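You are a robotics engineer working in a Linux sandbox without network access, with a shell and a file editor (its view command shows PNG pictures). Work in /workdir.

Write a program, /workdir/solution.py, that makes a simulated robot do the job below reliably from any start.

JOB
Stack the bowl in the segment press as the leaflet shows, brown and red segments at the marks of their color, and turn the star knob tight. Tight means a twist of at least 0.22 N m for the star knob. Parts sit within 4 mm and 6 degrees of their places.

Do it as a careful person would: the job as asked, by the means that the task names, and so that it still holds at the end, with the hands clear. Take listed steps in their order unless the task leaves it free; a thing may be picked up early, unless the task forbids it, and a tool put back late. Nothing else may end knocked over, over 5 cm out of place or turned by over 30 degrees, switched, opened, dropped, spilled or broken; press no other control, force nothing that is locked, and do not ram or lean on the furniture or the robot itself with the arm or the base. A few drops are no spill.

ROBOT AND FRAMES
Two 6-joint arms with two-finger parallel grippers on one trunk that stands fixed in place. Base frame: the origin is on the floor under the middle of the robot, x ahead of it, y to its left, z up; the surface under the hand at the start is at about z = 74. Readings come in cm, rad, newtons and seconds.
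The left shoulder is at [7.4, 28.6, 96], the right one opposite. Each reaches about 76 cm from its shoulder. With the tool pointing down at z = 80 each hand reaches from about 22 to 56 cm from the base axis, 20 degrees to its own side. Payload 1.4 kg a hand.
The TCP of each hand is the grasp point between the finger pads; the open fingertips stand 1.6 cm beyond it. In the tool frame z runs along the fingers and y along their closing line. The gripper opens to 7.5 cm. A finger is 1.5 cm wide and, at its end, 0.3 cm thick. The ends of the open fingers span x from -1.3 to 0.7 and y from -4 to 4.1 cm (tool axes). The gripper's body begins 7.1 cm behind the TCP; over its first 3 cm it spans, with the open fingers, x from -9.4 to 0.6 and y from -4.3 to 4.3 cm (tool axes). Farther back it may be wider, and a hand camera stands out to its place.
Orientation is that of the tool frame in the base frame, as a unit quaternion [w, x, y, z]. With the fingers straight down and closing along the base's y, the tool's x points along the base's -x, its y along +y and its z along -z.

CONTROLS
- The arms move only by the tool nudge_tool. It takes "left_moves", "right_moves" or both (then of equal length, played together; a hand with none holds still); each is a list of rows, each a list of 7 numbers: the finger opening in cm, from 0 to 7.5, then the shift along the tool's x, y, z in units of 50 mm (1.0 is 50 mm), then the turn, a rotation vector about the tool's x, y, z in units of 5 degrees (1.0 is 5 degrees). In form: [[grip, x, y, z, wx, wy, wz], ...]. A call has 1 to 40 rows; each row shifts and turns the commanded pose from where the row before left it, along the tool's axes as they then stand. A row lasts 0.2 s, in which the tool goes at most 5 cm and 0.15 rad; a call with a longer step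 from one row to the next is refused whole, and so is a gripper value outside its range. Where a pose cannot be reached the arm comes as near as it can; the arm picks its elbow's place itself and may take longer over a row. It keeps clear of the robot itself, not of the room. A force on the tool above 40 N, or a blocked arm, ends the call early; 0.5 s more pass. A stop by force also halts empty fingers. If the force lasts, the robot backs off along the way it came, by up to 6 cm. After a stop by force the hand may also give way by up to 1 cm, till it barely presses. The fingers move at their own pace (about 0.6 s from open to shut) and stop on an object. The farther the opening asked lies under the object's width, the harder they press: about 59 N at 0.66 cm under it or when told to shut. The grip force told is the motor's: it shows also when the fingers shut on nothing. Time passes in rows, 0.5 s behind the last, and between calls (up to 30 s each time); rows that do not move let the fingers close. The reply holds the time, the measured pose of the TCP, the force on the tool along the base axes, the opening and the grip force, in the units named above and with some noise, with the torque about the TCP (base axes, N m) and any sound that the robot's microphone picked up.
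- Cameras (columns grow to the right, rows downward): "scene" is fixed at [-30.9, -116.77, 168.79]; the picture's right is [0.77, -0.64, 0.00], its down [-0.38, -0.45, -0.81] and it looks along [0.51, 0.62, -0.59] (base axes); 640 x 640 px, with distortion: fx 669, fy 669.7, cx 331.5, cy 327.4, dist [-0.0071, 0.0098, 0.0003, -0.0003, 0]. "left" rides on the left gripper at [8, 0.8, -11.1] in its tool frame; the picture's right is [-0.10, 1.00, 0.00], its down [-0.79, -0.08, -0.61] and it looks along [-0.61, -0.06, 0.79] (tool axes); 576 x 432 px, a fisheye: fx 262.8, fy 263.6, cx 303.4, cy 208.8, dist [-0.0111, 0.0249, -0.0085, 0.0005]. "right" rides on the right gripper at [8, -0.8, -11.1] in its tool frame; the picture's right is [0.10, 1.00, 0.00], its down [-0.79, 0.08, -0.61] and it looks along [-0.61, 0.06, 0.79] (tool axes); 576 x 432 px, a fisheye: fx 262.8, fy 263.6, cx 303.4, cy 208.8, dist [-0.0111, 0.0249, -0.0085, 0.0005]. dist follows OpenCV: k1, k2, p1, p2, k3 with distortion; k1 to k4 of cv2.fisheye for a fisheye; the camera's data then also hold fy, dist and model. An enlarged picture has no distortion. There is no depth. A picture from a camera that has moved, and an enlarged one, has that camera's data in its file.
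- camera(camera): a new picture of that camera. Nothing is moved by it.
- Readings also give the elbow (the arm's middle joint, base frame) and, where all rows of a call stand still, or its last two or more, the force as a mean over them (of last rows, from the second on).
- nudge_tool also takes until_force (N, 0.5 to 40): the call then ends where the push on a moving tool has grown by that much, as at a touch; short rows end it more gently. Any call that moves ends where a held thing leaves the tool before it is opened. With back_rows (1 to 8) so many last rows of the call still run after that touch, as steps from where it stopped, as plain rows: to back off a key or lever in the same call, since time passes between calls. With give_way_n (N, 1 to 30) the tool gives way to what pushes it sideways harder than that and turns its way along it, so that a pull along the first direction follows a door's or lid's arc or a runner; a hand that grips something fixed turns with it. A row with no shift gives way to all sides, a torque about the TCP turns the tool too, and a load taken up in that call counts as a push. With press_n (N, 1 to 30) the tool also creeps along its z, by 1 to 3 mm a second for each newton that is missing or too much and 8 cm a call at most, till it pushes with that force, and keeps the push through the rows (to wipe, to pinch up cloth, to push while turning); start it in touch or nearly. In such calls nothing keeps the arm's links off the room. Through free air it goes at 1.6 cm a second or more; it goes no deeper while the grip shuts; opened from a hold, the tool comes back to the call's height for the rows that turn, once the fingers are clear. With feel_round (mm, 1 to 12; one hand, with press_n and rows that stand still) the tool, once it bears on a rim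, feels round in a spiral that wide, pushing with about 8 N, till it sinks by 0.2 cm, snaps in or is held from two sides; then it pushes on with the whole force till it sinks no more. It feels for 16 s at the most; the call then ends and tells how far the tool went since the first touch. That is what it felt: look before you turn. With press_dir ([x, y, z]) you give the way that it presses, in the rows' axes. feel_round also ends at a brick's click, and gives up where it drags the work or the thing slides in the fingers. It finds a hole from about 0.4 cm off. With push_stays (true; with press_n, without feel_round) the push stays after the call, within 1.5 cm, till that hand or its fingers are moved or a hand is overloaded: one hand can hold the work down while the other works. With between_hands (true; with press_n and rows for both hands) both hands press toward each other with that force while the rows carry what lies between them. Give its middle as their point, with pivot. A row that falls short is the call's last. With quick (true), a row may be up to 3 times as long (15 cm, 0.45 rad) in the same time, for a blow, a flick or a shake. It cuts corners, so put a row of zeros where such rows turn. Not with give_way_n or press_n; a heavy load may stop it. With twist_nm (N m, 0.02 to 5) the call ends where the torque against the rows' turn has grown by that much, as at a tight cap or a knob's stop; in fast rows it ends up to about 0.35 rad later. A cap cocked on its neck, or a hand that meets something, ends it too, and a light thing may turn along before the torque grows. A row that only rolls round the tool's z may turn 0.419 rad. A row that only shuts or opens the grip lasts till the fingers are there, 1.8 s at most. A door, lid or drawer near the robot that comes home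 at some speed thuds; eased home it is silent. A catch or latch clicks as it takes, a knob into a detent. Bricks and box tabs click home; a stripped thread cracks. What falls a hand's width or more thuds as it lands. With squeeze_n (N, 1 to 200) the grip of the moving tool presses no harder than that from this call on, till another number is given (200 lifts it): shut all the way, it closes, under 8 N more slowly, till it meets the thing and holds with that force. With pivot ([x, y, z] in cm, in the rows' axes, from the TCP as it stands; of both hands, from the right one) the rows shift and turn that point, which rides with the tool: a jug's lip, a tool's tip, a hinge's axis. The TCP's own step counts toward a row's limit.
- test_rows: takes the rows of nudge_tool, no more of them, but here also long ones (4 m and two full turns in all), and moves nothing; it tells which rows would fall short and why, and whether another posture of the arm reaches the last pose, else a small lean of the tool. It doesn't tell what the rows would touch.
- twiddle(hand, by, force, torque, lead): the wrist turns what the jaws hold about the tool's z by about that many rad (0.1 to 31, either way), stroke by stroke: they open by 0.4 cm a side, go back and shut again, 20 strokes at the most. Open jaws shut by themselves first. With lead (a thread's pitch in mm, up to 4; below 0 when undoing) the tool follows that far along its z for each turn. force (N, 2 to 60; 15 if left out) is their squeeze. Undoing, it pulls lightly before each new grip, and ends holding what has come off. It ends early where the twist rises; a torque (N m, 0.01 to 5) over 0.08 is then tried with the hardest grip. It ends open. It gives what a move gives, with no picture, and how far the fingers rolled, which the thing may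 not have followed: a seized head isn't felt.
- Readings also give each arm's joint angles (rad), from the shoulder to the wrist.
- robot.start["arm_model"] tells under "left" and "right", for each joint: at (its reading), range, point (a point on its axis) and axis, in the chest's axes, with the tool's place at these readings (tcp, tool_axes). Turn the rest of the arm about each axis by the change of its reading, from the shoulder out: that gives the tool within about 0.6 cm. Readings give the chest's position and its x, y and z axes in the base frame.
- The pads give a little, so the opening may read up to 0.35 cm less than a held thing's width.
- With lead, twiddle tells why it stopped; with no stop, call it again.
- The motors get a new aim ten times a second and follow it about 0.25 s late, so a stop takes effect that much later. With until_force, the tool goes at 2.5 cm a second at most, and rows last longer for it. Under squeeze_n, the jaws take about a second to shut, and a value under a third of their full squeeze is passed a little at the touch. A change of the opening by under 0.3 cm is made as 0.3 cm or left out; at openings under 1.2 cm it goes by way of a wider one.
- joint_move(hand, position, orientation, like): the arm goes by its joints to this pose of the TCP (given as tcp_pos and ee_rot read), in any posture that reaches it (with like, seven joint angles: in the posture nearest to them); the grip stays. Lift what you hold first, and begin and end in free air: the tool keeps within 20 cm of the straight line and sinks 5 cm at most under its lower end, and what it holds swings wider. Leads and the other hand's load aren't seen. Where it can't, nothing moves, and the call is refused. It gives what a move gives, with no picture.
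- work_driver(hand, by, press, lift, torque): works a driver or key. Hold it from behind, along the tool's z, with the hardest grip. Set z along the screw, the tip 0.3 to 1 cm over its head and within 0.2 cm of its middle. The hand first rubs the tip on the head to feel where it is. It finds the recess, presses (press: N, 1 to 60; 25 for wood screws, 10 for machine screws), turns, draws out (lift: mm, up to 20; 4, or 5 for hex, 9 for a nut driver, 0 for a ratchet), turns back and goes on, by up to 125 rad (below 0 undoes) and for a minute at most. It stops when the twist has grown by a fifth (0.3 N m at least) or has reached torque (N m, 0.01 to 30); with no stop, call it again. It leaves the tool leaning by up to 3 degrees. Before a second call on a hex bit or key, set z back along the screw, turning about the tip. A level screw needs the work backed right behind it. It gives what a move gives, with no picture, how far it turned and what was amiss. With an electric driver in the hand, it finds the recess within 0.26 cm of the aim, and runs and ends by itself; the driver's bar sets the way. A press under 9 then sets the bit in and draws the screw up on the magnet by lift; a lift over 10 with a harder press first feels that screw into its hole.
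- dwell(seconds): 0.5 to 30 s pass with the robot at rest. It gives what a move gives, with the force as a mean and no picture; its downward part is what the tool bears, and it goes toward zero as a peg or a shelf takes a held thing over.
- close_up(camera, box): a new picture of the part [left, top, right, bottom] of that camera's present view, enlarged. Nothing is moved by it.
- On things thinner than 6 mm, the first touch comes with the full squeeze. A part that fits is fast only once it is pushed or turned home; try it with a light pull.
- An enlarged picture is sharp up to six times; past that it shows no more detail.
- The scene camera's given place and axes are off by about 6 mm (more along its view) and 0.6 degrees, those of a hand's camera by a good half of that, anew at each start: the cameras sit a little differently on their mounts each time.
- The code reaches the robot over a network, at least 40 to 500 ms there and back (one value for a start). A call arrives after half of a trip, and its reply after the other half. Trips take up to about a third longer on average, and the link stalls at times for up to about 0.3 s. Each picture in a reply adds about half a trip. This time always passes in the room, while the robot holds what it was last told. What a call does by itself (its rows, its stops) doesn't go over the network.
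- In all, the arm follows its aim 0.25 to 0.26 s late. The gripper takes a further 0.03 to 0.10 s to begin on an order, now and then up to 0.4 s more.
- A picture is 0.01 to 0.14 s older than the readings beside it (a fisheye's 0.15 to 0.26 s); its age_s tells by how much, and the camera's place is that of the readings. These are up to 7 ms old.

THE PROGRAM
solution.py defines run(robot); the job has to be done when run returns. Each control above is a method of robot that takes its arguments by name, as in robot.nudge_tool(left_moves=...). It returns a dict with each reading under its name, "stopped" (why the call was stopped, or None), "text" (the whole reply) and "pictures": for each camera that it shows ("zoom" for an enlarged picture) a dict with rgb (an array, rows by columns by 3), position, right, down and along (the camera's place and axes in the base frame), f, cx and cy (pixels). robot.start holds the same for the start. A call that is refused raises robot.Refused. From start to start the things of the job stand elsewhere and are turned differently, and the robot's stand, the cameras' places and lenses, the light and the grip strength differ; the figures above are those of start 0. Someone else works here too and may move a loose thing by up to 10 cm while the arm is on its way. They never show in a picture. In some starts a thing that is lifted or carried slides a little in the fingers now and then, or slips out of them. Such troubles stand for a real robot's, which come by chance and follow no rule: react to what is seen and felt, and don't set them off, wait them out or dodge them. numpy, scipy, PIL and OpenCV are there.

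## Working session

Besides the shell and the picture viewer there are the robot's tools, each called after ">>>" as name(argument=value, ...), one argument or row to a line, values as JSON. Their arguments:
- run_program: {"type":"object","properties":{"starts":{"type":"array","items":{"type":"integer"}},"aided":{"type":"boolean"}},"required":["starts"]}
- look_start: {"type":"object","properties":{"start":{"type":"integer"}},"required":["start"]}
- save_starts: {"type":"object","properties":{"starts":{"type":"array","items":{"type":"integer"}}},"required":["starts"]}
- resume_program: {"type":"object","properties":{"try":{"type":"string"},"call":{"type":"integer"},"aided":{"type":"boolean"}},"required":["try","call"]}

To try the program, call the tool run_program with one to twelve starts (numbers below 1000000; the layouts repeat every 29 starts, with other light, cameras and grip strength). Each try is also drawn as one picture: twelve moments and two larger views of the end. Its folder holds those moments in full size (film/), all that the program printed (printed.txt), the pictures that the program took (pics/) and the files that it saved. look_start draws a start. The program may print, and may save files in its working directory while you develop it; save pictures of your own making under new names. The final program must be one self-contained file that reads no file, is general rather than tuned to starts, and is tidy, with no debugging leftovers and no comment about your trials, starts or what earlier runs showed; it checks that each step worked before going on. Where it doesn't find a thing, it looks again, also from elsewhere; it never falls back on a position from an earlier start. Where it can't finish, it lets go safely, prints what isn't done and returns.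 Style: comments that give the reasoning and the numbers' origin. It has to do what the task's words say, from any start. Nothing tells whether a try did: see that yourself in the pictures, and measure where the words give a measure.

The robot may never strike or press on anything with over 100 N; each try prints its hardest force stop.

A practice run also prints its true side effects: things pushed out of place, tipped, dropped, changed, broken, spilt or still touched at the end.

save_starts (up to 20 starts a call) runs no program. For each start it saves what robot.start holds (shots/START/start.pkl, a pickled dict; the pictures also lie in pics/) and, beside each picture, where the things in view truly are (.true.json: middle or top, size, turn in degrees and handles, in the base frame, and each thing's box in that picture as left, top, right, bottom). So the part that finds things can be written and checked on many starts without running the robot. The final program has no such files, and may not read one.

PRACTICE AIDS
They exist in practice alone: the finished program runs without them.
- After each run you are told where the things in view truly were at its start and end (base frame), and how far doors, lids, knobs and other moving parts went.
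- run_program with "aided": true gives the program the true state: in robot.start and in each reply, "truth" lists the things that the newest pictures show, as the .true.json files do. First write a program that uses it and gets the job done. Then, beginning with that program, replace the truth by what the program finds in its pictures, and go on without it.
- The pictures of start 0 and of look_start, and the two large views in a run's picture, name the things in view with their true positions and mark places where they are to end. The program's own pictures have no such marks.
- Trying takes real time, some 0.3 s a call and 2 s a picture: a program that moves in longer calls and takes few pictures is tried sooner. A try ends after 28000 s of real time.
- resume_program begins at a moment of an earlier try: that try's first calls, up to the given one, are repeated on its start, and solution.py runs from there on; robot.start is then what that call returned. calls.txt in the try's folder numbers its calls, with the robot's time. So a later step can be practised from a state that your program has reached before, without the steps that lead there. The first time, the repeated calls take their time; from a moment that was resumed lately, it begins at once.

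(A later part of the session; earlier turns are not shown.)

```bash
cd /workdir/dev; cat src/38_find*
```

```text
# ---------------------------------------------------------------------------------------------
# Finding the board and the parts in pictures.
# ---------------------------------------------------------------------------------------------
class Ground:
    """The board of about 86 x 39 cm on the table; its origin is the middle of its top."""

    def __init__(self, views, near):
        """The board is where a frame of the table's green fits round a field without green."""
        cell, corner, self.half = 0.25, np.asarray(near[:2]) - [45, 75], np.array([19.5, 43.0])
        picture, seen = from_above(views, BOARD, corner, (400, 600), cell)
        red_green, green_blue = np.moveaxis(chroma(picture, [1, 1, 1]), -1, 0)
        green = (red_green < -0.07) & (red_green - green_blue < -0.2)
        votes, best = (seen * np.where(green, 1, -0.5)).astype(np.float32), -np.inf
        for yaw in np.arange(-12, 12.1, 0.5) * DEG:
            local = (np.stack(np.mgrid[-130:131, -205:206], -1) * cell) @ turn(Z * yaw)[:2, :2]
            outside = (np.abs(local) - self.half).max(-1)
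            scores = cv2.matchTemplate(votes, (np.sign(outside) * (np.abs(outside) < 3)).astype(np.float32),
                                       cv2.TM_CCORR)
            if scores.max() > best:
                best, index = scores.max(), np.unravel_index(scores.argmax(), scores.shape)
                self.pose = pose(turn(Z * yaw), [*(corner + cell * np.add(index, [130, 205])), BOARD])
        # The table reaches toward the robot as far as most of what is seen before the board is green.
        local = (corner + cell * np.argwhere(seen) - self.pose[:2, 3]) @ self.pose[:2, :2]
        votes = np.where(green[seen], 1, -0.7) * (np.abs(local[:, 1]) < 50)
        front = max(np.arange(-33, -23, 0.25), key=lambda x: votes[local[:, 0] > x].sum() - 3 * x)
        self.field = Solids([box(front - 2.5, 26, -58, 58, -9, 9)])  # a part may stand out over that edge

    def trim(self, views):
        """Move each edge to where the board's grey ends."""
        edges, offsets = np.zeros((2, 2)), np.arange(-2.5, 2.5, 0.1)
        for axis, side in np.ndindex(2, 2):
            along = np.arange(2 - self.half[1 - axis], self.half[1 - axis] - 2, 0.5)
            local = np.zeros((len(offsets), len(along), 3))
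            local[..., axis], local[..., 1 - axis] = (2 * side - 1) * (self.half[axis] + offsets[:, None]), along
            votes = -0.01 * np.sign(offsets)
            for view in views:
                pixels = view.project(carry(self.pose, local))
                column, row = np.moveaxis(np.clip(pixels, 0, view.size - 1).astype(int), -1, 0)
                grey = view.mask("grey")[row, column] & (view.smooth[row, column, 1] > 0.4 * view.grey[1])
                votes += (view.shows(pixels).all(0) * (grey - 0.3)).sum(1)
            edges[axis, side] = self.half[axis] + offsets[np.cumsum(votes).argmax()] + 0.1
        self.pose, self.half = self.pose @ shift([*(edges[:, 1] - edges[:, 0]) / 2, 0]), edges.mean(1)
        self.corners = np.c_[np.multiply(rectangle(-1, 1, -1, 1), self.half), np.zeros(4)]
        self.solids = Solids([prism_corners(self.corners[:, :2], TABLE - BOARD, 0)])

    def outside(self, points):
        """How far points lie outside the board's outline; negative over it."""
        return (np.abs(carry(inverse(self.pose), points)[..., :2]) - self.half).max(-1)

    def level(self, points):
        return np.where(self.outside(points) < 0, BOARD, TABLE)

    def bears(self, kind, T):
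        """Whether a part lies plainly on the board or on the table, away from the step between them."""
        height = T[2, 3] - kind.drop(T) - self.level(T[:3, 3])
        return kind.nearest_rest(T)[1] < 0.06 and abs(height) < 0.7 and abs(self.outside(T[:3, 3])) > 0.8

    def hiders(self, view, point, radius):
        """The board, if it may hide the foot of a part beside it; 3 mm nearer, so that its rim is left out too."""
        back = unit((view.eye - point) * [1, 1, 0])
        behind = self.outside(point) > max(0.7 * radius, self.outside(point + back) + 0.2)
        return [(self.solids, shift(-0.3 * back) @ self.pose)] * bool(behind)

    def grey(self, views):
        """The board's colour in these views; most of it is bare."""
        points = carry(self.pose, [[x, y, 0] for x in range(-18, 19) for y in range(-42, 43)])
        pixels = [(view, view.project(points)) for view in views]
        colours = np.vstack([view.rgb[tuple(p[view.shows(p)].astype(int).T[::-1])] for view, p in pixels]) + 4.0
        hues = chroma(colours, [1, 1, 1])
        return np.median(colours[np.abs(hues - np.median(hues, 0)).max(1) < 0.06], 0)

    def holds(self, points):
        """Whether parts may lie there: on the board or on a strip of the table round it."""
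        return self.field.distance(carry(inverse(self.pose), points)) < 0

    def region(self, view, test):
        """The pixels whose point at the board's height passes a test."""
        points = view.on_level(np.stack(np.mgrid[2:view.size:4, 2:view.size:4][::-1], -1), BOARD)
        passed = test(points.reshape(-1, 3)).reshape(points.shape[:2]).astype(np.uint8)
        return cv2.resize(passed, (view.size, view.size), interpolation=cv2.INTER_NEAREST) > 0

    def colour(self, view, colour):
        """Which pixels have a material's colour, and which of them cannot be told from the board's edge.

        Steel and black are greys. They stand out against the table, and against the board by their brightness.
        """
        if colour not in view.maps:
            if colour in HUES:
                mask = view.mask(colour)
            else:
                value, board = view.smooth.mean(-1), self.region(view, lambda points: self.outside(points) < 0)
                grey, reach = view.mask("grey"), int(5 * view.scale(view.on_level(np.full(2, view.size / 2), BOARD)))
                bare = (grey & board).astype(np.float32) + 1e-3
                for _ in range(2):
                    around = cv2.blur(value * bare, (2 * reach + 1,) * 2) / cv2.blur(bare, (2 * reach + 1,) * 2)
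                    bare *= np.where(np.abs(value - around) < 0.15 * around, 1, 0.1)
                if colour == "black":
                    mask = grey & (value < np.where(board, 0.75 * around, 0.7 * view.grey[1]))
                    mask |= value < 0.3 * view.grey[1]  # too dark to have a hue of its own
                else:
                    mask = np.where(board, (value > 1.12 * around) & (grey | view.mask("green")), grey & (value > 40))
            rim = self.rim(view) if colour in ("maple", "steel") else np.zeros_like(mask)
            view.maps[colour] = mask, rim & ~(mask & (value > 1.12 * around)) if colour == "steel" else rim
        return view.maps[colour]

    def rim(self, view):
        """The pixels of the board's edge, whose plywood looks like maple."""
        mask = np.zeros((view.size, view.size), np.uint8)
        for a, b in zip(self.corners, np.roll(self.corners, -1, 0)):
            line = carry(self.pose, np.linspace(a, b, 30))
            line = line[(line - view.eye) @ view.pose[:3, 2] > 4]
            facing = np.cross(self.pose[:3, :3] @ (b - a), Z) @ (view.eye - carry(self.pose, a)) > 0
            for piece in zip(line, line[1:]):
                pixels = view.project(np.vstack([piece, piece - Z * (BOARD - TABLE) * facing]))
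                hull = cv2.convexHull(np.clip(pixels, -3000, 3000).astype(np.int32))
                cv2.fillConvexPoly(mask, hull, 1)
                cv2.polylines(mask, [hull], True, 1, int(np.clip(0.9 * view.scale(piece[0]), 1, 100)))
        return mask > 0


def in_line(view, point, radius, bodies):
    """The bodies that overlap, as the camera sees them, a ball round a point."""
    ray, out = unit(point - view.eye), []
    for solids, T in bodies:
        middle = carry(T, solids.middle) - view.eye
        if middle @ ray > -solids.radius and norm(np.cross(middle, ray)) < solids.radius + 1.2 * radius:
            out.append((solids, T))
    return out


def covered(view, bodies, grown=0.0):
    """The pixels that show the bodies, or lie within grown cm of them."""
    mask = np.zeros((view.size, view.size), np.uint8)
    for solids, T in bodies:
        middle = carry(T, solids.middle)
        if (middle - view.eye) @ view.pose[:3, 2] > 0.6 * solids.radius:
            pixels = 2 * int(min(grown * view.scale(middle), 25)) + 1
            mask |= cv2.dilate(view.silhouette(solids, T), np.ones((pixels, pixels)))
    return mask > 0


def band_round(silhouette, pixels):
    return cv2.dilate(silhouette, np.ones((2 * pixels + 3,) * 2)) - cv2.dilate(silhouette, np.ones((3, 3)))


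def stability(kind, T, ground, bodies):
    """Up to 1, how well a pose could last: the part is borne, propped if it leans, and not inside another."""
    corners = carry(T, kind.solids.points)
    from_bodies = min([apart((kind.solids, T), body, 3) for body in bodies], default=3)
    air = min((corners[:, 2] - ground.level(corners)).min(), from_bodies)
    # Leaning on the board's edge, its middle is beside the board.
    propped = from_bodies < 0.5 or -0.33 < ground.outside(T[:3, 3]) / kind.radius < 1.2
    lean = 0 if propped else kind.nearest_rest(T)[1]
    return np.interp(air, [0.7, 2.0], [1, 0.55]) * np.interp(lean, [0.08, 0.25], [1, 0.72]) * \
        np.interp(from_bodies, [-1.0, -0.4], [0.75, 1])


def rate(view, kind, fit, others, ground):
    """A fit's score from 0 to 1: its edges match, it has its colour, and that colour ends with it."""
    silhouette = view.silhouette(kind.solids, fit.pose)
    mask, rim = ground.colour(view, kind.colour)
    facing = abs(unit(view.eye - fit.pose[:3, 3]) @ fit.pose[:3, 2])
    # Seen along its bore, the washer is unlike anything on the board's edge.
    judged = (view.blind == 0) & ~others & ~(rim & (kind is not WASHER or facing < 0.85))
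    inside = (cv2.erode(silhouette, np.ones((3, 3))) > 0) & judged
    if inside.sum() <= 0.3 * silhouette.sum() or not fit.count:
        return 0.0
    fill = min(1.0, 0.1 + np.maximum(mask, 0.8 * view.burnt(kind.colour))[inside].mean())
    whole = 1 - 0.4 * (others | (view.blind > 0))[silhouette > 0].mean()
    if kind is WASHER:  # it mirrors its surroundings, and seen edge-on it is like any corner of the board
        plain = (view.mask("grey") | view.mask("green"))[inside].mean()
        return whole * fit.match * min(1, 0.2 + plain) * min(1, 0.85 + 0.3 * fill) * min(1, 0.55 + 1.3 * facing)
    band = (band_round(silhouette, max(2, int(0.4 * view.scale(fit.pose[:3, 3])))) > 0) & judged
    spill = (mask & band).sum() / max(band.sum(), 1)
    return whole * (0.3 + 0.7 * fit.match) * fill * (1 - (0.3 if kind is KNOB else 0.6) * spill)


def orientations(kind, leaning, rests=None):
    """Poses on z = 0 in which the part may lie; leaning ones are tipped over an edge."""
    poses = []
    for down in kind.rests[:rests]:
        repeats = kind.folds if abs(down[2]) > 0.99 else 1 + kind.flips * (abs(down[0]) > 0.99)
        yaws = np.arange(0, 360 / repeats, min(15, 120 / repeats) * (1 + leaning)) if repeats else [0]
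        poses += [kind.lying(down, yaw * DEG) for yaw in yaws]
    if leaning:
        tilt = np.arctan2(1.5, 1.1 * kind.radius)
        turned = [turn(polar(tilt, way)) @ T[:3, :3] for T in poses for way in POCKETS[::2]]
        poses = [pose(R, Z * kind.drop(R)) for R in turned]
    return poses


def search(view, kind, point, reach, bodies, ground, guesses=None):
    """The best fit of a part within reach of a point, from any rest or from the guessed poses.

    Outlines are compared in a small picture. Parts at the board's edge or on the press may lean.
    """
    small = view.towards(point, kind.radius + reach + 1.2, np.clip(45 / kind.radius, 9, 18))
    bodies = in_line(view, point, kind.radius + reach, bodies) + ground.hiders(view, point, kind.radius)
    in_front = [(solids, T) for solids, T in bodies if solids is not PRESS.solids]
    others, scale = covered(small, in_front), small.scale(point)
    mask, rim = ground.colour(small, kind.colour)
    unknown = (small.blind > 0) | others | rim | small.burnt(kind.colour) & ~mask
    colour = np.where(unknown, 0.4, mask).astype(np.float32)
    uneven = abs(ground.outside(point)) < kind.radius or point[2] > BOARD + kind.half + 1.5

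    def best_of(poses, tilt, tries=5):
        ranked = []
        for T in poses:
            silhouette, cut = small.silhouette(kind.solids, T), int(reach * scale)
            template = silhouette - 0.7 * band_round(silhouette, int(0.5 * scale)).astype(np.float32)
            fills = cv2.matchTemplate(colour, template[cut:-cut, cut:-cut], cv2.TM_CCORR) / silhouette.sum()
            shifts = np.subtract(cv2.minMaxLoc(fills)[3], cut) + square_grid(4, 2)
            shifts = square_grid(cut, 2) if kind is WASHER else shifts
            scores = edge_scores(Outline(small, kind.shape, T, most=90), shifts, 3)
            scores += 0.15 * fills[tuple((shifts + cut).T[::-1])] if kind is WASHER else fills.max()
            ranked.append((scores.max(), swung(small, T, shifts[scores.argmax()])))
        fits = []
        for _, T in sorted(ranked, key=lambda entry: -entry[0])[:tries]:
            spread = [1.5, 1.5, 1.0 if uneven else 0.25, tilt, tilt, 0.3]
            if guesses is None and not uneven:
                T[:3, 3] = small.on_level(small.project(T[:3, 3]), ground.level(point) + kind.drop(T))
            if tilt > 0.1:
                T = fit_edges(small, kind.shape, T, spread, 9, bodies).pose
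            fit = fit_edges(small, kind.shape, T, spread, 6, bodies)
            fit.score = rate(small, kind, fit, others, ground) * stability(kind, fit.pose, ground, bodies)
            fits.append(fit)
        return max(fits, key=lambda fit: fit.score), tilt

    def laid(poses):
        floor = max(ground.level(point), point[2] - kind.half - 1.0) if uneven else ground.level(point)
        return [pose(T[:3, :3], small.on_level(small.centre, floor + T[2, 3])) for T in poses]

    poses = guesses or laid(orientations(kind, False))
    fit, tilt = best_of(poses, 0.05, 9) if kind is KNOB else best_of(poses, 0.015)  # the knob rolls on its hub's rim
    if uneven:
        # A free tilt always fits better, the more so if it can hide the washer's faint flank.
        loose, handicap = [best_of(poses, 0.2)], 0.7 if kind is WASHER else 0.2
        if guesses is None and max(fit.score, loose[0][0].score) < 0.85:
            loose.append(best_of(laid(orientations(kind, True)), 0.2, 12))
        fit, tilt = max([(fit, tilt)] + loose, key=lambda entry: entry[0].score - handicap * entry[1])
    if fit.count and view.scale(point) > 1.2 * scale:
        spread = [1.5, 1.5, 1.0 if uneven else 0.25, tilt, tilt, 0.3]
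        fine = fit_edges(view, kind.shape, fit.pose, spread, int(2.5 * view.scale(point) / scale), bodies)
        fit.pose, fit.information = fine.pose, fine.information
    return fit


def resting_point(view, pixel, kind, bodies, ground):
    """Where a part's middle is, if it shows at that pixel and rests on the ground or on a body."""
    points = view.on_level(np.tile(pixel, (60, 1)), np.linspace(BOARD + 14, TABLE, 60)[:, None])
    under = points - Z * kind.half
    borne = under[:, 2] <= ground.level(points) + 0.15
    for solids, T in bodies:
        borne |= solids.distance(carry(inverse(T), under)) < -0.05
    return points[borne.argmax()]


def seeds(view, kind, bodies, ground, anywhere):
    """Places in a view where a part may be that the bodies do not explain: (promise, point, reach).

    The press and its marks show many colours, so it is searched only if the part may be anywhere.
    """
    mask, rim = ground.colour(view, kind.colour)
    alike = [other.solids for other in STOCK if other.colour == kind.colour]
    known = [(solids, T) for solids, T in bodies if not anywhere or solids in alike]
    free = ground.region(view, ground.holds) & (view.blind == 0) & ~covered(view, known, 0.5)
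    masks = [mask & ~rim & free]
    if kind is WASHER:  # a sharp edge parts it from a patch of light beside it, and its hole is a dark spot
        masks.append(masks[0] & (np.hypot(*(slope[..., 0] for slope in view.slopes)) < 0.02))
        value, cm = view.smooth[..., 1], view.scale(view.on_level(np.full(2, view.size / 2), BOARD))
        kernel = cv2.getStructuringElement(cv2.MORPH_ELLIPSE, (int(np.clip(1.8 * cm, 9, 61)),) * 2)
        spots = (value < 0.45 * cv2.morphologyEx(value, cv2.MORPH_CLOSE, kernel)) & view.mask("grey") & free
        masks.append(cv2.dilate(cv2.morphologyEx(spots.astype(np.uint8), cv2.MORPH_OPEN, np.ones((3, 3))), kernel) > 0)
    border = cv2.dilate(np.pad(view.blind[2:-2, 2:-2], 2, constant_values=1), np.ones((5, 5))) > 0
    found = []
    for mask in masks:
        opened = cv2.morphologyEx(mask.astype(np.uint8), cv2.MORPH_OPEN, np.ones((3, 3)))
        _, labels, boxes, _ = cv2.connectedComponentsWithStats(opened)
        for label in 1 + np.flatnonzero(boxes[1:, 4] > 25):
            x, y, width, height, area = boxes[label]
            point = resting_point(view, [x + width / 2, y + height / 2], kind, bodies if anywhere else [], ground)
            scale, cut = view.scale(point), label in labels[border]
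            size = max(width, height) / scale / 2
            if size < 2.5 * kind.radius + 3 and area / scale ** 2 > 0.4 * kind.radius ** 2:
                promise = (0.4 if cut else 1) / norm(point - view.eye)
                found.append((promise, point, np.clip(size - 0.7 * kind.radius, 1.6, 5) + 2 * cut))
    return found


def discover(views, kind, bodies, ground, least=0.55, anywhere=False):
    """Fits of all parts of a kind that the views show besides the bodies, the best first."""
    found, tried = [], []
    for _ in range(3):  # parts that touch form one blob, which gives them up one after the other
        known = list(bodies) + [(kind.solids, fit.pose) for fit in found]
        places = [(*seed, view) for view in views for seed in seeds(view, kind, known, ground, anywhere)]
        before = len(found)
        for _, point, reach, view in sorted(places, key=lambda place: -place[0])[:30]:
            if any(norm(point - fit.pose[:3, 3]) < kind.radius for fit in found[before:]) or \
                    any(view is old and norm(point - spot) < 0.7 for old, spot in tried):
                continue
            tried.append((view, point))
            fit = search(view, kind, point, reach, list(bodies) + [(kind.solids, f.pose) for f in found], ground)
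            apart = all(norm(fit.pose[:3, 3] - other.pose[:3, 3]) > max(1.9, 0.8 * kind.radius) for other in found)
            if fit.score > least and apart and ground.holds(fit.pose[None, :3, 3])[0]:
                found.append(fit)
        if len(found) == before:
            break
    return sorted(found, key=lambda fit: -fit.score)
```

```bash
cd /workdir/dev; cat src/37_parts* plain.py t_326.py mcall.py; ls ../runs | tail -30; ls ../runs/038_start326; tail -5 ../runs/038_start326/calls.txt
```

```text
# ---------------------------------------------------------------------------------------------
# The loose parts. Each has its origin at half height, with z up as it sits in the press.
# ---------------------------------------------------------------------------------------------
# The fingers close along a line through a point, on that width; their tips pass the point by depth.
Pinch = collections.namedtuple("Pinch", "point closing width depth cost")


class Kind:
    """A sort of part.

    folds: how often it repeats in a turn about z (0 if it is round). flips: whether upside down is the same.
    rests: the ways it can lie, as the direction that then points down; it may be put down in the first stands.
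    slack: by how many degrees it may be let go tilted and still fall into the intended rest.
    """

    def __init__(self, name, colour, shape, folds, flips, rests, pinches, slack=0, stands=1):
        self.name, self.colour, self.shape, self.folds, self.flips = name, colour, shape, folds, flips
        self.rests, self.slack, self.stands = unit(rests), slack, stands
        self.pinches = [Pinch(tuple(point), tuple(closing), *rest) for point, closing, *rest in pinches]
        self.solids, self.radius = shape.solids, shape.radius
        self.half = float(shape.corners[:, 2].max())
        steps = folds or 24
        self.symmetries = np.array([spin(Z * 2 * np.pi * k / steps) @ spin(X * np.pi * flip)
                                    for flip in range(1 + flips) for k in range(steps)])

    def drop(self, T):
        """How far its lowest point lies under its origin."""
        return -float((self.shape.corners @ T[2, :3]).min())

    def lying(self, down, yaw):
        """The pose in which it lies on z = 0 with that direction down."""
        R = turn(Z * yaw) @ (turn(X * np.pi) if down[2] > 0.999 else turn_onto(down, -Z))
        return pose(R, Z * self.drop(R))

    def nearest_rest(self, T):
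        """The rest that a pose is nearest to, as a direction of this very pose, and the angle to it."""
        down = -T[2, :3]
        rests = np.vstack([self.rests @ S[:3, :3].T for S in self.symmetries])
        best = rests[(rests @ down).argmax()]
        return best, float(np.arccos(min(best @ down, 1.0)))

    def like(self, T, model):
        """The description of pose T, among those that symmetry allows, which is nearest to a model pose."""
        T = max((T @ S for S in self.symmetries), key=lambda pose_: np.trace(model[:3, :3].T @ pose_[:3, :3]))
        return T if self.folds else T @ spin(Z * yaw_of(inverse(T) @ model))


def cylinder(radius, low, high, sides=24):
    return prism_edges(regular(radius, sides), low, high), [prism_corners(regular(radius, sides), low, high)]


def segment_kind(wood):
    """A twelfth of a ring, with its long face toward +x."""
    polygon = [(-1.2, -1.195), (1.2, -1.84), (1.2, 1.84), (-1.2, 1.195)]
    shape = Shape(prism_edges(polygon, -1.1, 1.1), [prism_corners(polygon, -1.1, 1.1)], 0.15)
    # The fingertips end at half height, over the press's fence. The slanted faces give a poor hold.
    pinches = [(0 * X, X, 2.4, 0.05, 0), (0 * X, Z, 2.2, 0.25, 0), (0 * X, X, 2.4, -0.4, 6), (0 * X, Z, 2.2, -0.4, 6),
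               (0.1 * X, Y, 3.4, 0.25, 13)]
    return Kind(wood + " segment", wood, shape, 1, True, [-Z, polar(1, 105 * DEG), X, -X], pinches, 20, 2)


def ring_kind(wood, outer, inner):
    """A twelve-sided ring, 1.9 high; outer and inner are the distances of its flats from the axis."""
    out, hole = (regular(r / np.cos(15 * DEG), 12, 15 * DEG) for r in (outer, inner))
    shape = Shape(prism_edges(out, -0.95, 0.95) + prism_edges(hole[::-1], -0.95, 0.95),
                  [prism_corners([out[k - 1], out[k], hole[k], hole[k - 1]], -0.95, 0.95) for k in range(12)])
    wall, width = X * (outer + inner) / 2, outer - inner
    pinches = [(wall, X, width, depth, cost) for depth, cost in ((0.45, 0), (0.1, 2), (-0.2, 5))]
    # A finger may be wider than a flat of the hole. Set in its middle, it bears evenly on the two next to it.
    pinches += [(wall + [-0.1, along, 0], X, width + 0.2, depth, cost)
                for along, depth, cost in ((0.2, 0.45, 1), (0.55, 0.45, 1), (0.75, 0.2, 2))]
    return Kind(wood + " ring", wood, shape, 12, True, [-Z], pinches)


def spider_kind():
    """A hub with three fins, whose chamfered steps lie 1 mm inside the three rings."""
    low, profile, steps = -3.55, [(1.0, -3.55)], []
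    for radius, top in ((5.1, -0.83), (4.0, 1.1), (3.0, 3.05)):
        corners = [(radius, low), (radius, top - 0.54), (radius - 0.32, top)]
        profile, steps, low = profile + corners, steps + [[(0, low), *corners, (0, top)]], top
    hub, solids = cylinder(1.13, -3.55, 3.55, 16)
    edges = [e for e in hub if e[1][2] > 0] + painted(regular(0.55, 12), 3.55)
    fin = [e for e in prism_edges(profile + [(1.0, low)], -0.31, 0.31) if max(e[0][0], e[1][0]) > 1.1]
    for angle in np.arange(3) * 120 * DEG:
        T = spin(Z * angle) @ spin(X * 90 * DEG)
        edges += placed(T, fin)
        solids += [carry(T, prism_corners(step, -0.31, 0.31)) for step in steps]
    pinches = [((r, 0, z), Y, 0.62, 0.6, cost) for r, z, cost in ((2.4, 1.2, 0), (2.9, -0.2, 0), (3.8, -1.6, 2))]
    lying = polar(np.cos(15 * DEG), 60 * DEG, np.sin(15 * DEG))
    return Kind("spider", "orange", Shape(edges, solids), 3, False, [-Z, lying], pinches, 15, 2)


def disc_kind():
    (plate, plate_solid), (foot, foot_solid) = cylinder(4.23, -1.5, 0, 36), cylinder(2.41, 0.01, 1.5)
    shape = Shape(plate + foot + painted(regular(0.55, 12), 1.5), plate_solid + foot_solid)
    pinches = [(0.75 * Z, X, 4.8, depth, cost) for depth, cost in ((0.3, 0), (0.0, 2))]
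    return Kind("base disc", "walnut", shape, 0, False, [-Z], pinches)


def washer_kind():
    edges, solids = cylinder(1.71, -0.75, 0.75)
    edges += painted(regular(0.57, 12), 0.75) + painted(regular(0.57, 12), -0.75, -Z)
    return Kind("washer", "steel", Shape(edges, solids, 0.1), 0, True, [-Z, X], [(0 * X, X, 3.42, 0.2, 0)], 35)


def knob_kind():
    """A hub under a core with six lobes. Black on black, only its outline and its top's rim can be seen."""
    hub, solids = cylinder(0.95, -1.45, -0.15, 16)
    edges = [e for e in hub if e[1][2] < -1.4 or e[4]] + painted(regular(1.5), 1.38)
    solids.append(prism_corners(regular(1.45, 12), -0.15, 1.45))
    lobe, (lobe_solid,) = cylinder(0.69, -0.15, 1.3, 16)
    for angle in POCKETS[::2]:
        T = spin(Z * angle) @ shift(X * 1.69)
        edges += placed(T, [e[:4] + (True,) for e in lobe if e[0][0] + e[1][0] > -0.5])
        solids.append(carry(T, lobe_solid))
    # It lies on its hub, on two lobes, on two lobes and the hub's rim, on its top, or on one lobe and the rim.
    rests = [-Z, polar(1, 30 * DEG), polar(0.734, 30 * DEG, -0.679), Z, polar(0.673, 0, -0.74)]
    pinches = [(0.55 * Z, Y, 4.3, 0.7, 0), (0.55 * Z, X, 4.76, 0.7, 2)]
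    return Kind("star knob", "black", Shape(edges, solids, 0.1), 6, False, rests, pinches, 10, 3)


MAPLE, WALNUT, PADAUK = (segment_kind(wood) for wood in ("maple", "walnut", "padauk"))
RINGS = [ring_kind("walnut", 7.6, 5.2), ring_kind("maple", 6.5, 4.1), ring_kind("padauk", 5.4, 3.1)]
SPIDER, DISC, WASHER, KNOB = spider_kind(), disc_kind(), washer_kind(), knob_kind()
# How many there are, the largest first: a piece of a ring could otherwise pass for a segment.
STOCK = {**dict.fromkeys([*RINGS, SPIDER, DISC], 1), MAPLE: 6, WALNUT: 3, PADAUK: 3, KNOB: 1, WASHER: 1}
"""views of a run made without the hook: pv(run, call)"""
from offline import *
import json
def pv(run,call,grey=None):
    d=rundir(run); calls=[int(l.split()[0]) for l in open(d+'/calls.txt') if 'close_up' in l]
    pics=sorted(glob.glob(d+'/pics/*_zoom.png'),key=lambda p:int(p.split('/')[-1].split('_')[0]))
    p=loadpic(pics[calls.index(call)]); return View(p['rgb'],p['f'],[p['cx'],p['cy']],camera_pose(p),np.array(grey if grey is not None else [140.,140,140]))
from plain import *
run='38_326'; K=RINGS[1]; ims=[]
v=pv(run,710); grey=np.median(v.rgb[200:400,400:550].reshape(-1,3),0)+4; print(grey); v.grey=grey
mount=pose(np.array([[-0.10,1.0,0],[-.79,-.08,-.61],[-.61,-.06,.79]]).T,[8,.8,-11.1]); mount[:3,:3]=Rotation.from_matrix(mount[:3,:3]).as_matrix()
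def blind(v,op): v.blind=cv2.dilate(v.silhouette(hand(op,'left'),v.pose@inverse(mount),9),np.ones((15,15)))
blind(v,4.2)
c=[]
for yaw in range(0,30,3):
    T0=pose(turn(Z*yaw*DEG),v.on_level(np.array([150.,360]),76.45))
    for T in slide_onto_edges(v,K.shape,T0,2,(),2):
        f=fit_edges(v,K.shape,fit_edges(v,K.shape,T,[1.5,1.5,1.5,.1,.1,.05],14).pose,[1.5,1.5,1.5,.1,.1,.05],6); c.append(f)
for f in sorted(c,key=lambda f:-f.match)[::2]:
    print(round(f.match,2),f.pose[:3,3],round(wrap(yaw_of(f.pose),30*DEG)/DEG,1),tilt_of(f.pose),'rel tool',round(wrap(yaw_of(f.pose)-yaw_of(v.pose@inverse(mount)),30*DEG)/DEG,1))
f=max(c,key=lambda f:f.match); ims.append(overlay(v,[(K.shape,f.pose,(0,255,0))],1))
for call in (718,721,744):
    v=pv(run,call,grey); blind(v,2.4); tool=v.pose@inverse(mount); c=[]
    for yaw in range(-15,15,3):
      for side in (1,-1):
        pads=tool@shift(Z*1.1); T0=pose(turn(Z*(yaw_of(tool)+yaw*DEG)),pads[:3,3]); T0=T0@shift(side*Y*5.3)
        for T in slide_onto_edges(v,K.shape,T0,1.5,(),2):
            c.append(fit_edges(v,K.shape,fit_edges(v,K.shape,T,[.6,.6,.6,.1,.1,.05],14).pose,[.6,.6,.6,.1,.1,.05],6))
    print(call, 'tool lean',tilt_of(tool))
    for f in sorted(c,key=lambda f:-f.match)[:8]:
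        print('  ',round(f.match,2),f.count,(inverse(tool)@f.pose)[:3,3],tilt_of(f.pose),'rel tool',round(wrap(yaw_of(f.pose)-yaw_of(tool),30*DEG)/DEG,1))
    f=max(c,key=lambda f:f.match); ims.append(overlay(v,[(K.shape,f.pose,(0,255,0))],1))
sheet(ims,2,576)
"""python3 mcall.py RUN cols size t0 t1 : the program's pictures between two times -> /tmp/a.png (no hook needed)"""
import sys,glob,cv2,numpy as np
from tools import rundir
d=rundir(sys.argv[1]); cols,size=int(sys.argv[2]),int(sys.argv[3]); t0,t1=map(float,sys.argv[4:6])
calls=[l.split() for l in open(d+'/calls.txt') if 'close_up' in l]; pics=sorted(glob.glob(d+'/pics/*_zoom.png'),key=lambda p:int(p.split('/')[-1].split('_')[0]))
assert len(calls)==len(pics),(len(calls),len(pics))
ims=[]
for c,p in zip(calls,pics):
    if t0<=float(c[1])<=t1:
        im=cv2.resize(cv2.imread(p),(size,size),interpolation=cv2.INTER_AREA); cv2.putText(im,f'{c[0]} {c[1]}s',(3,14),0,.45,(0,255,255),1); ims.append(im)
ims+=[np.zeros_like(ims[0])]*(-len(ims)%cols)
cv2.imwrite('/tmp/a.png',np.vstack([np.hstack(ims[i:i+cols]) for i in range(0,len(ims),cols)])); print(len(ims))
035_start149
035_start152
035_start160
035_start162
035_start168
036_start148
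036_start290
036_start296
036_start298
036_start300
036_start302
036_start304
036_start306
036_start308
036_start309
036_start311
036_start315
037_start315
038_start320
038_start321
038_start322
038_start323
038_start324
038_start325
038_start326
038_start327
038_start328
038_start329
038_start330
038_start331
calls.txt
film
film.png
pics
printed.txt
solution.py
1004 2077.4 s close_up
1005 2078.0 s close_up
1006 2084.5 s nudge_tool
1007 2086.0 s nudge_tool
1008 2087.5 s nudge_tool
```

```bash
cd /workdir/dev; ls ../runs/038_start320/film; for s in 320 321 322 323 324 325 326 327 328 329 330 331; do echo "$s: $(tail -1 ../runs/038_start$s/calls.txt) | $(cat ../runs/038_start$s/printed.txt | tr '\n' ';' | cut -c1-200)"; done
cat > lastpics.py <<'E'
"""python3 lastpics.py 038 [back] : the program's last picture of each try of a run -> /tmp/a.png"""
import sys,glob,cv2,numpy as np
back=int(sys.argv[2]) if len(sys.argv)>2 else 1
ims=[]
for d in sorted(glob.glob(f'/workdir/runs/{sys.argv[1]}_start*')):
    pics=sorted(glob.glob(d+'/pics/*_zoom.png'),key=lambda p:int(p.split('/')[-1].split('_')[0]))
    im=cv2.resize(cv2.imread(pics[-back]),(480,480),interpolation=cv2.INTER_AREA); cv2.putText(im,d.split('/')[-1],(3,14),0,.5,(0,255,255),1); ims.append(im)
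ims+=[np.zeros_like(ims[0])]*(-len(ims)%4)
cv2.imwrite('/tmp/a.png',np.vstack([np.hstack(ims[i:i+4]) for i in range(0,len(ims),4)]))
E
python3 lastpics.py 038
```

```text
00_0s.png
01_40s.png
02_135s.png
03_189s.png
04_284s.png
05_394s.png
06_547s.png
07_759s.png
08_1052s.png
09_1227s.png
10_1443s.png
11_1687s.png
320: 965 1687.0 s nudge_tool | 
321: 895 1660.6 s nudge_tool | 
322: 914 1869.8 s nudge_tool | 
323: 889 1537.6 s nudge_tool | 
324: 941 1674.7 s nudge_tool | 
325: 913 1676.8 s nudge_tool | 
326: 1008 2087.5 s nudge_tool | Stopped: no way was found to bring a maple ring to the press;Not done: 1 x maple ring not in the press;Not done: 1 x padauk ring not in the press;Not done: 1 x base disc not in the press;Not done: 1 x
327: 1006 1802.2 s nudge_tool | 
328: 957 1587.9 s nudge_tool | 
329: 869 1762.5 s nudge_tool | 
330: 852 1585.7 s nudge_tool | 
331: 810 1444.5 s nudge_tool | 
```

View /tmp/a.png

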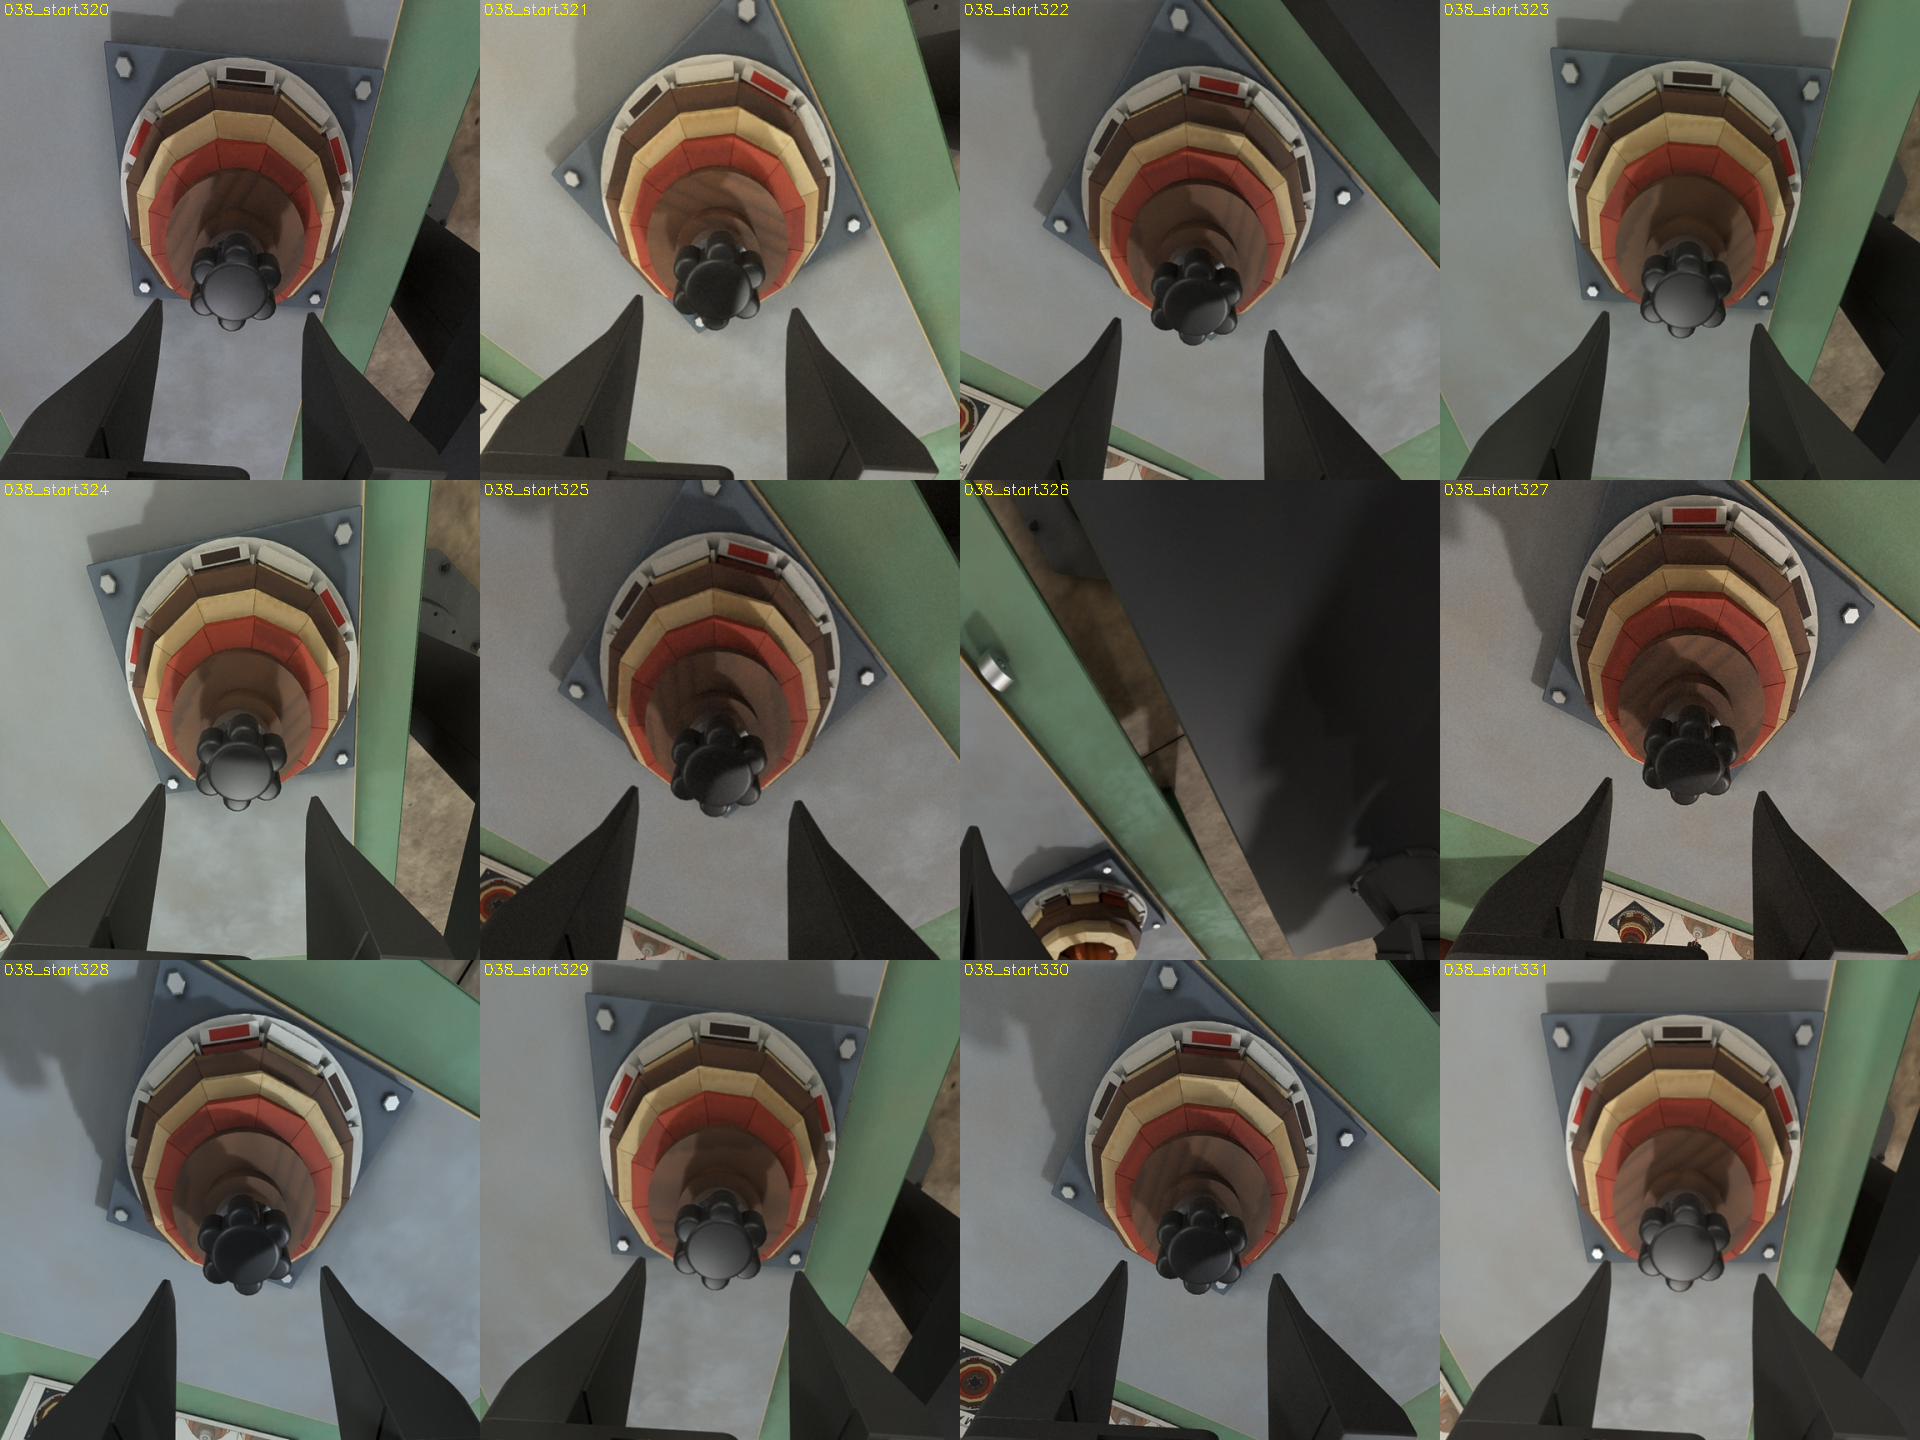

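```bash
cd /workdir/dev; awk '$1>=706 && $1<=760' ../runs/038_start326/calls.txt | tr '\n' ';'; python3 mcall.py 38_326 5 384 $(awk '$1==709{print $2}' ../runs/038_start326/calls.txt) $(awk '$1==757{print $2}' ../runs/038_start326/calls.txt)
```

```text
706 1341.3 s nudge_tool;707 1341.6 s close_up;708 1344.4 s nudge_tool;709 1350.0 s nudge_tool;710 1350.4 s close_up;711 1352.1 s nudge_tool;712 1353.8 s nudge_tool;713 1355.5 s nudge_tool;714 1357.0 s nudge_tool;715 1358.5 s nudge_tool;716 1359.7 s nudge_tool;717 1362.4 s nudge_tool;718 1362.8 s close_up;719 1368.3 s nudge_tool;720 1368.7 s close_up;721 1369.4 s close_up;722 1372.7 s nudge_tool;723 1373.1 s close_up;724 1375.1 s nudge_tool;725 1375.5 s close_up;726 1377.2 s nudge_tool;727 1377.6 s close_up;728 1379.4 s nudge_tool;729 1379.8 s close_up;730 1381.6 s nudge_tool;731 1382.0 s close_up;732 1384.0 s nudge_tool;733 1384.3 s close_up;734 1386.1 s nudge_tool;735 1386.5 s close_up;736 1389.4 s nudge_tool;737 1391.7 s nudge_tool;738 1394.0 s nudge_tool;739 1394.4 s close_up;740 1397.0 s nudge_tool;741 1397.4 s close_up;742 1400.1 s nudge_tool;743 1402.6 s nudge_tool;744 1403.0 s close_up;745 1403.6 s close_up;746 1404.3 s close_up;747 1405.7 s nudge_tool;748 1408.4 s nudge_tool;749 1408.8 s close_up;750 1411.2 s nudge_tool;751 1416.6 s nudge_tool;752 1417.0 s close_up;753 1420.5 s nudge_tool;754 1426.5 s nudge_tool;755 1426.9 s close_up;756 1431.8 s nudge_tool;757 1432.2 s close_up;758 1434.5 s nudge_tool;759 1442.5 s nudge_tool;760 1442.8 s close_up;20
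```

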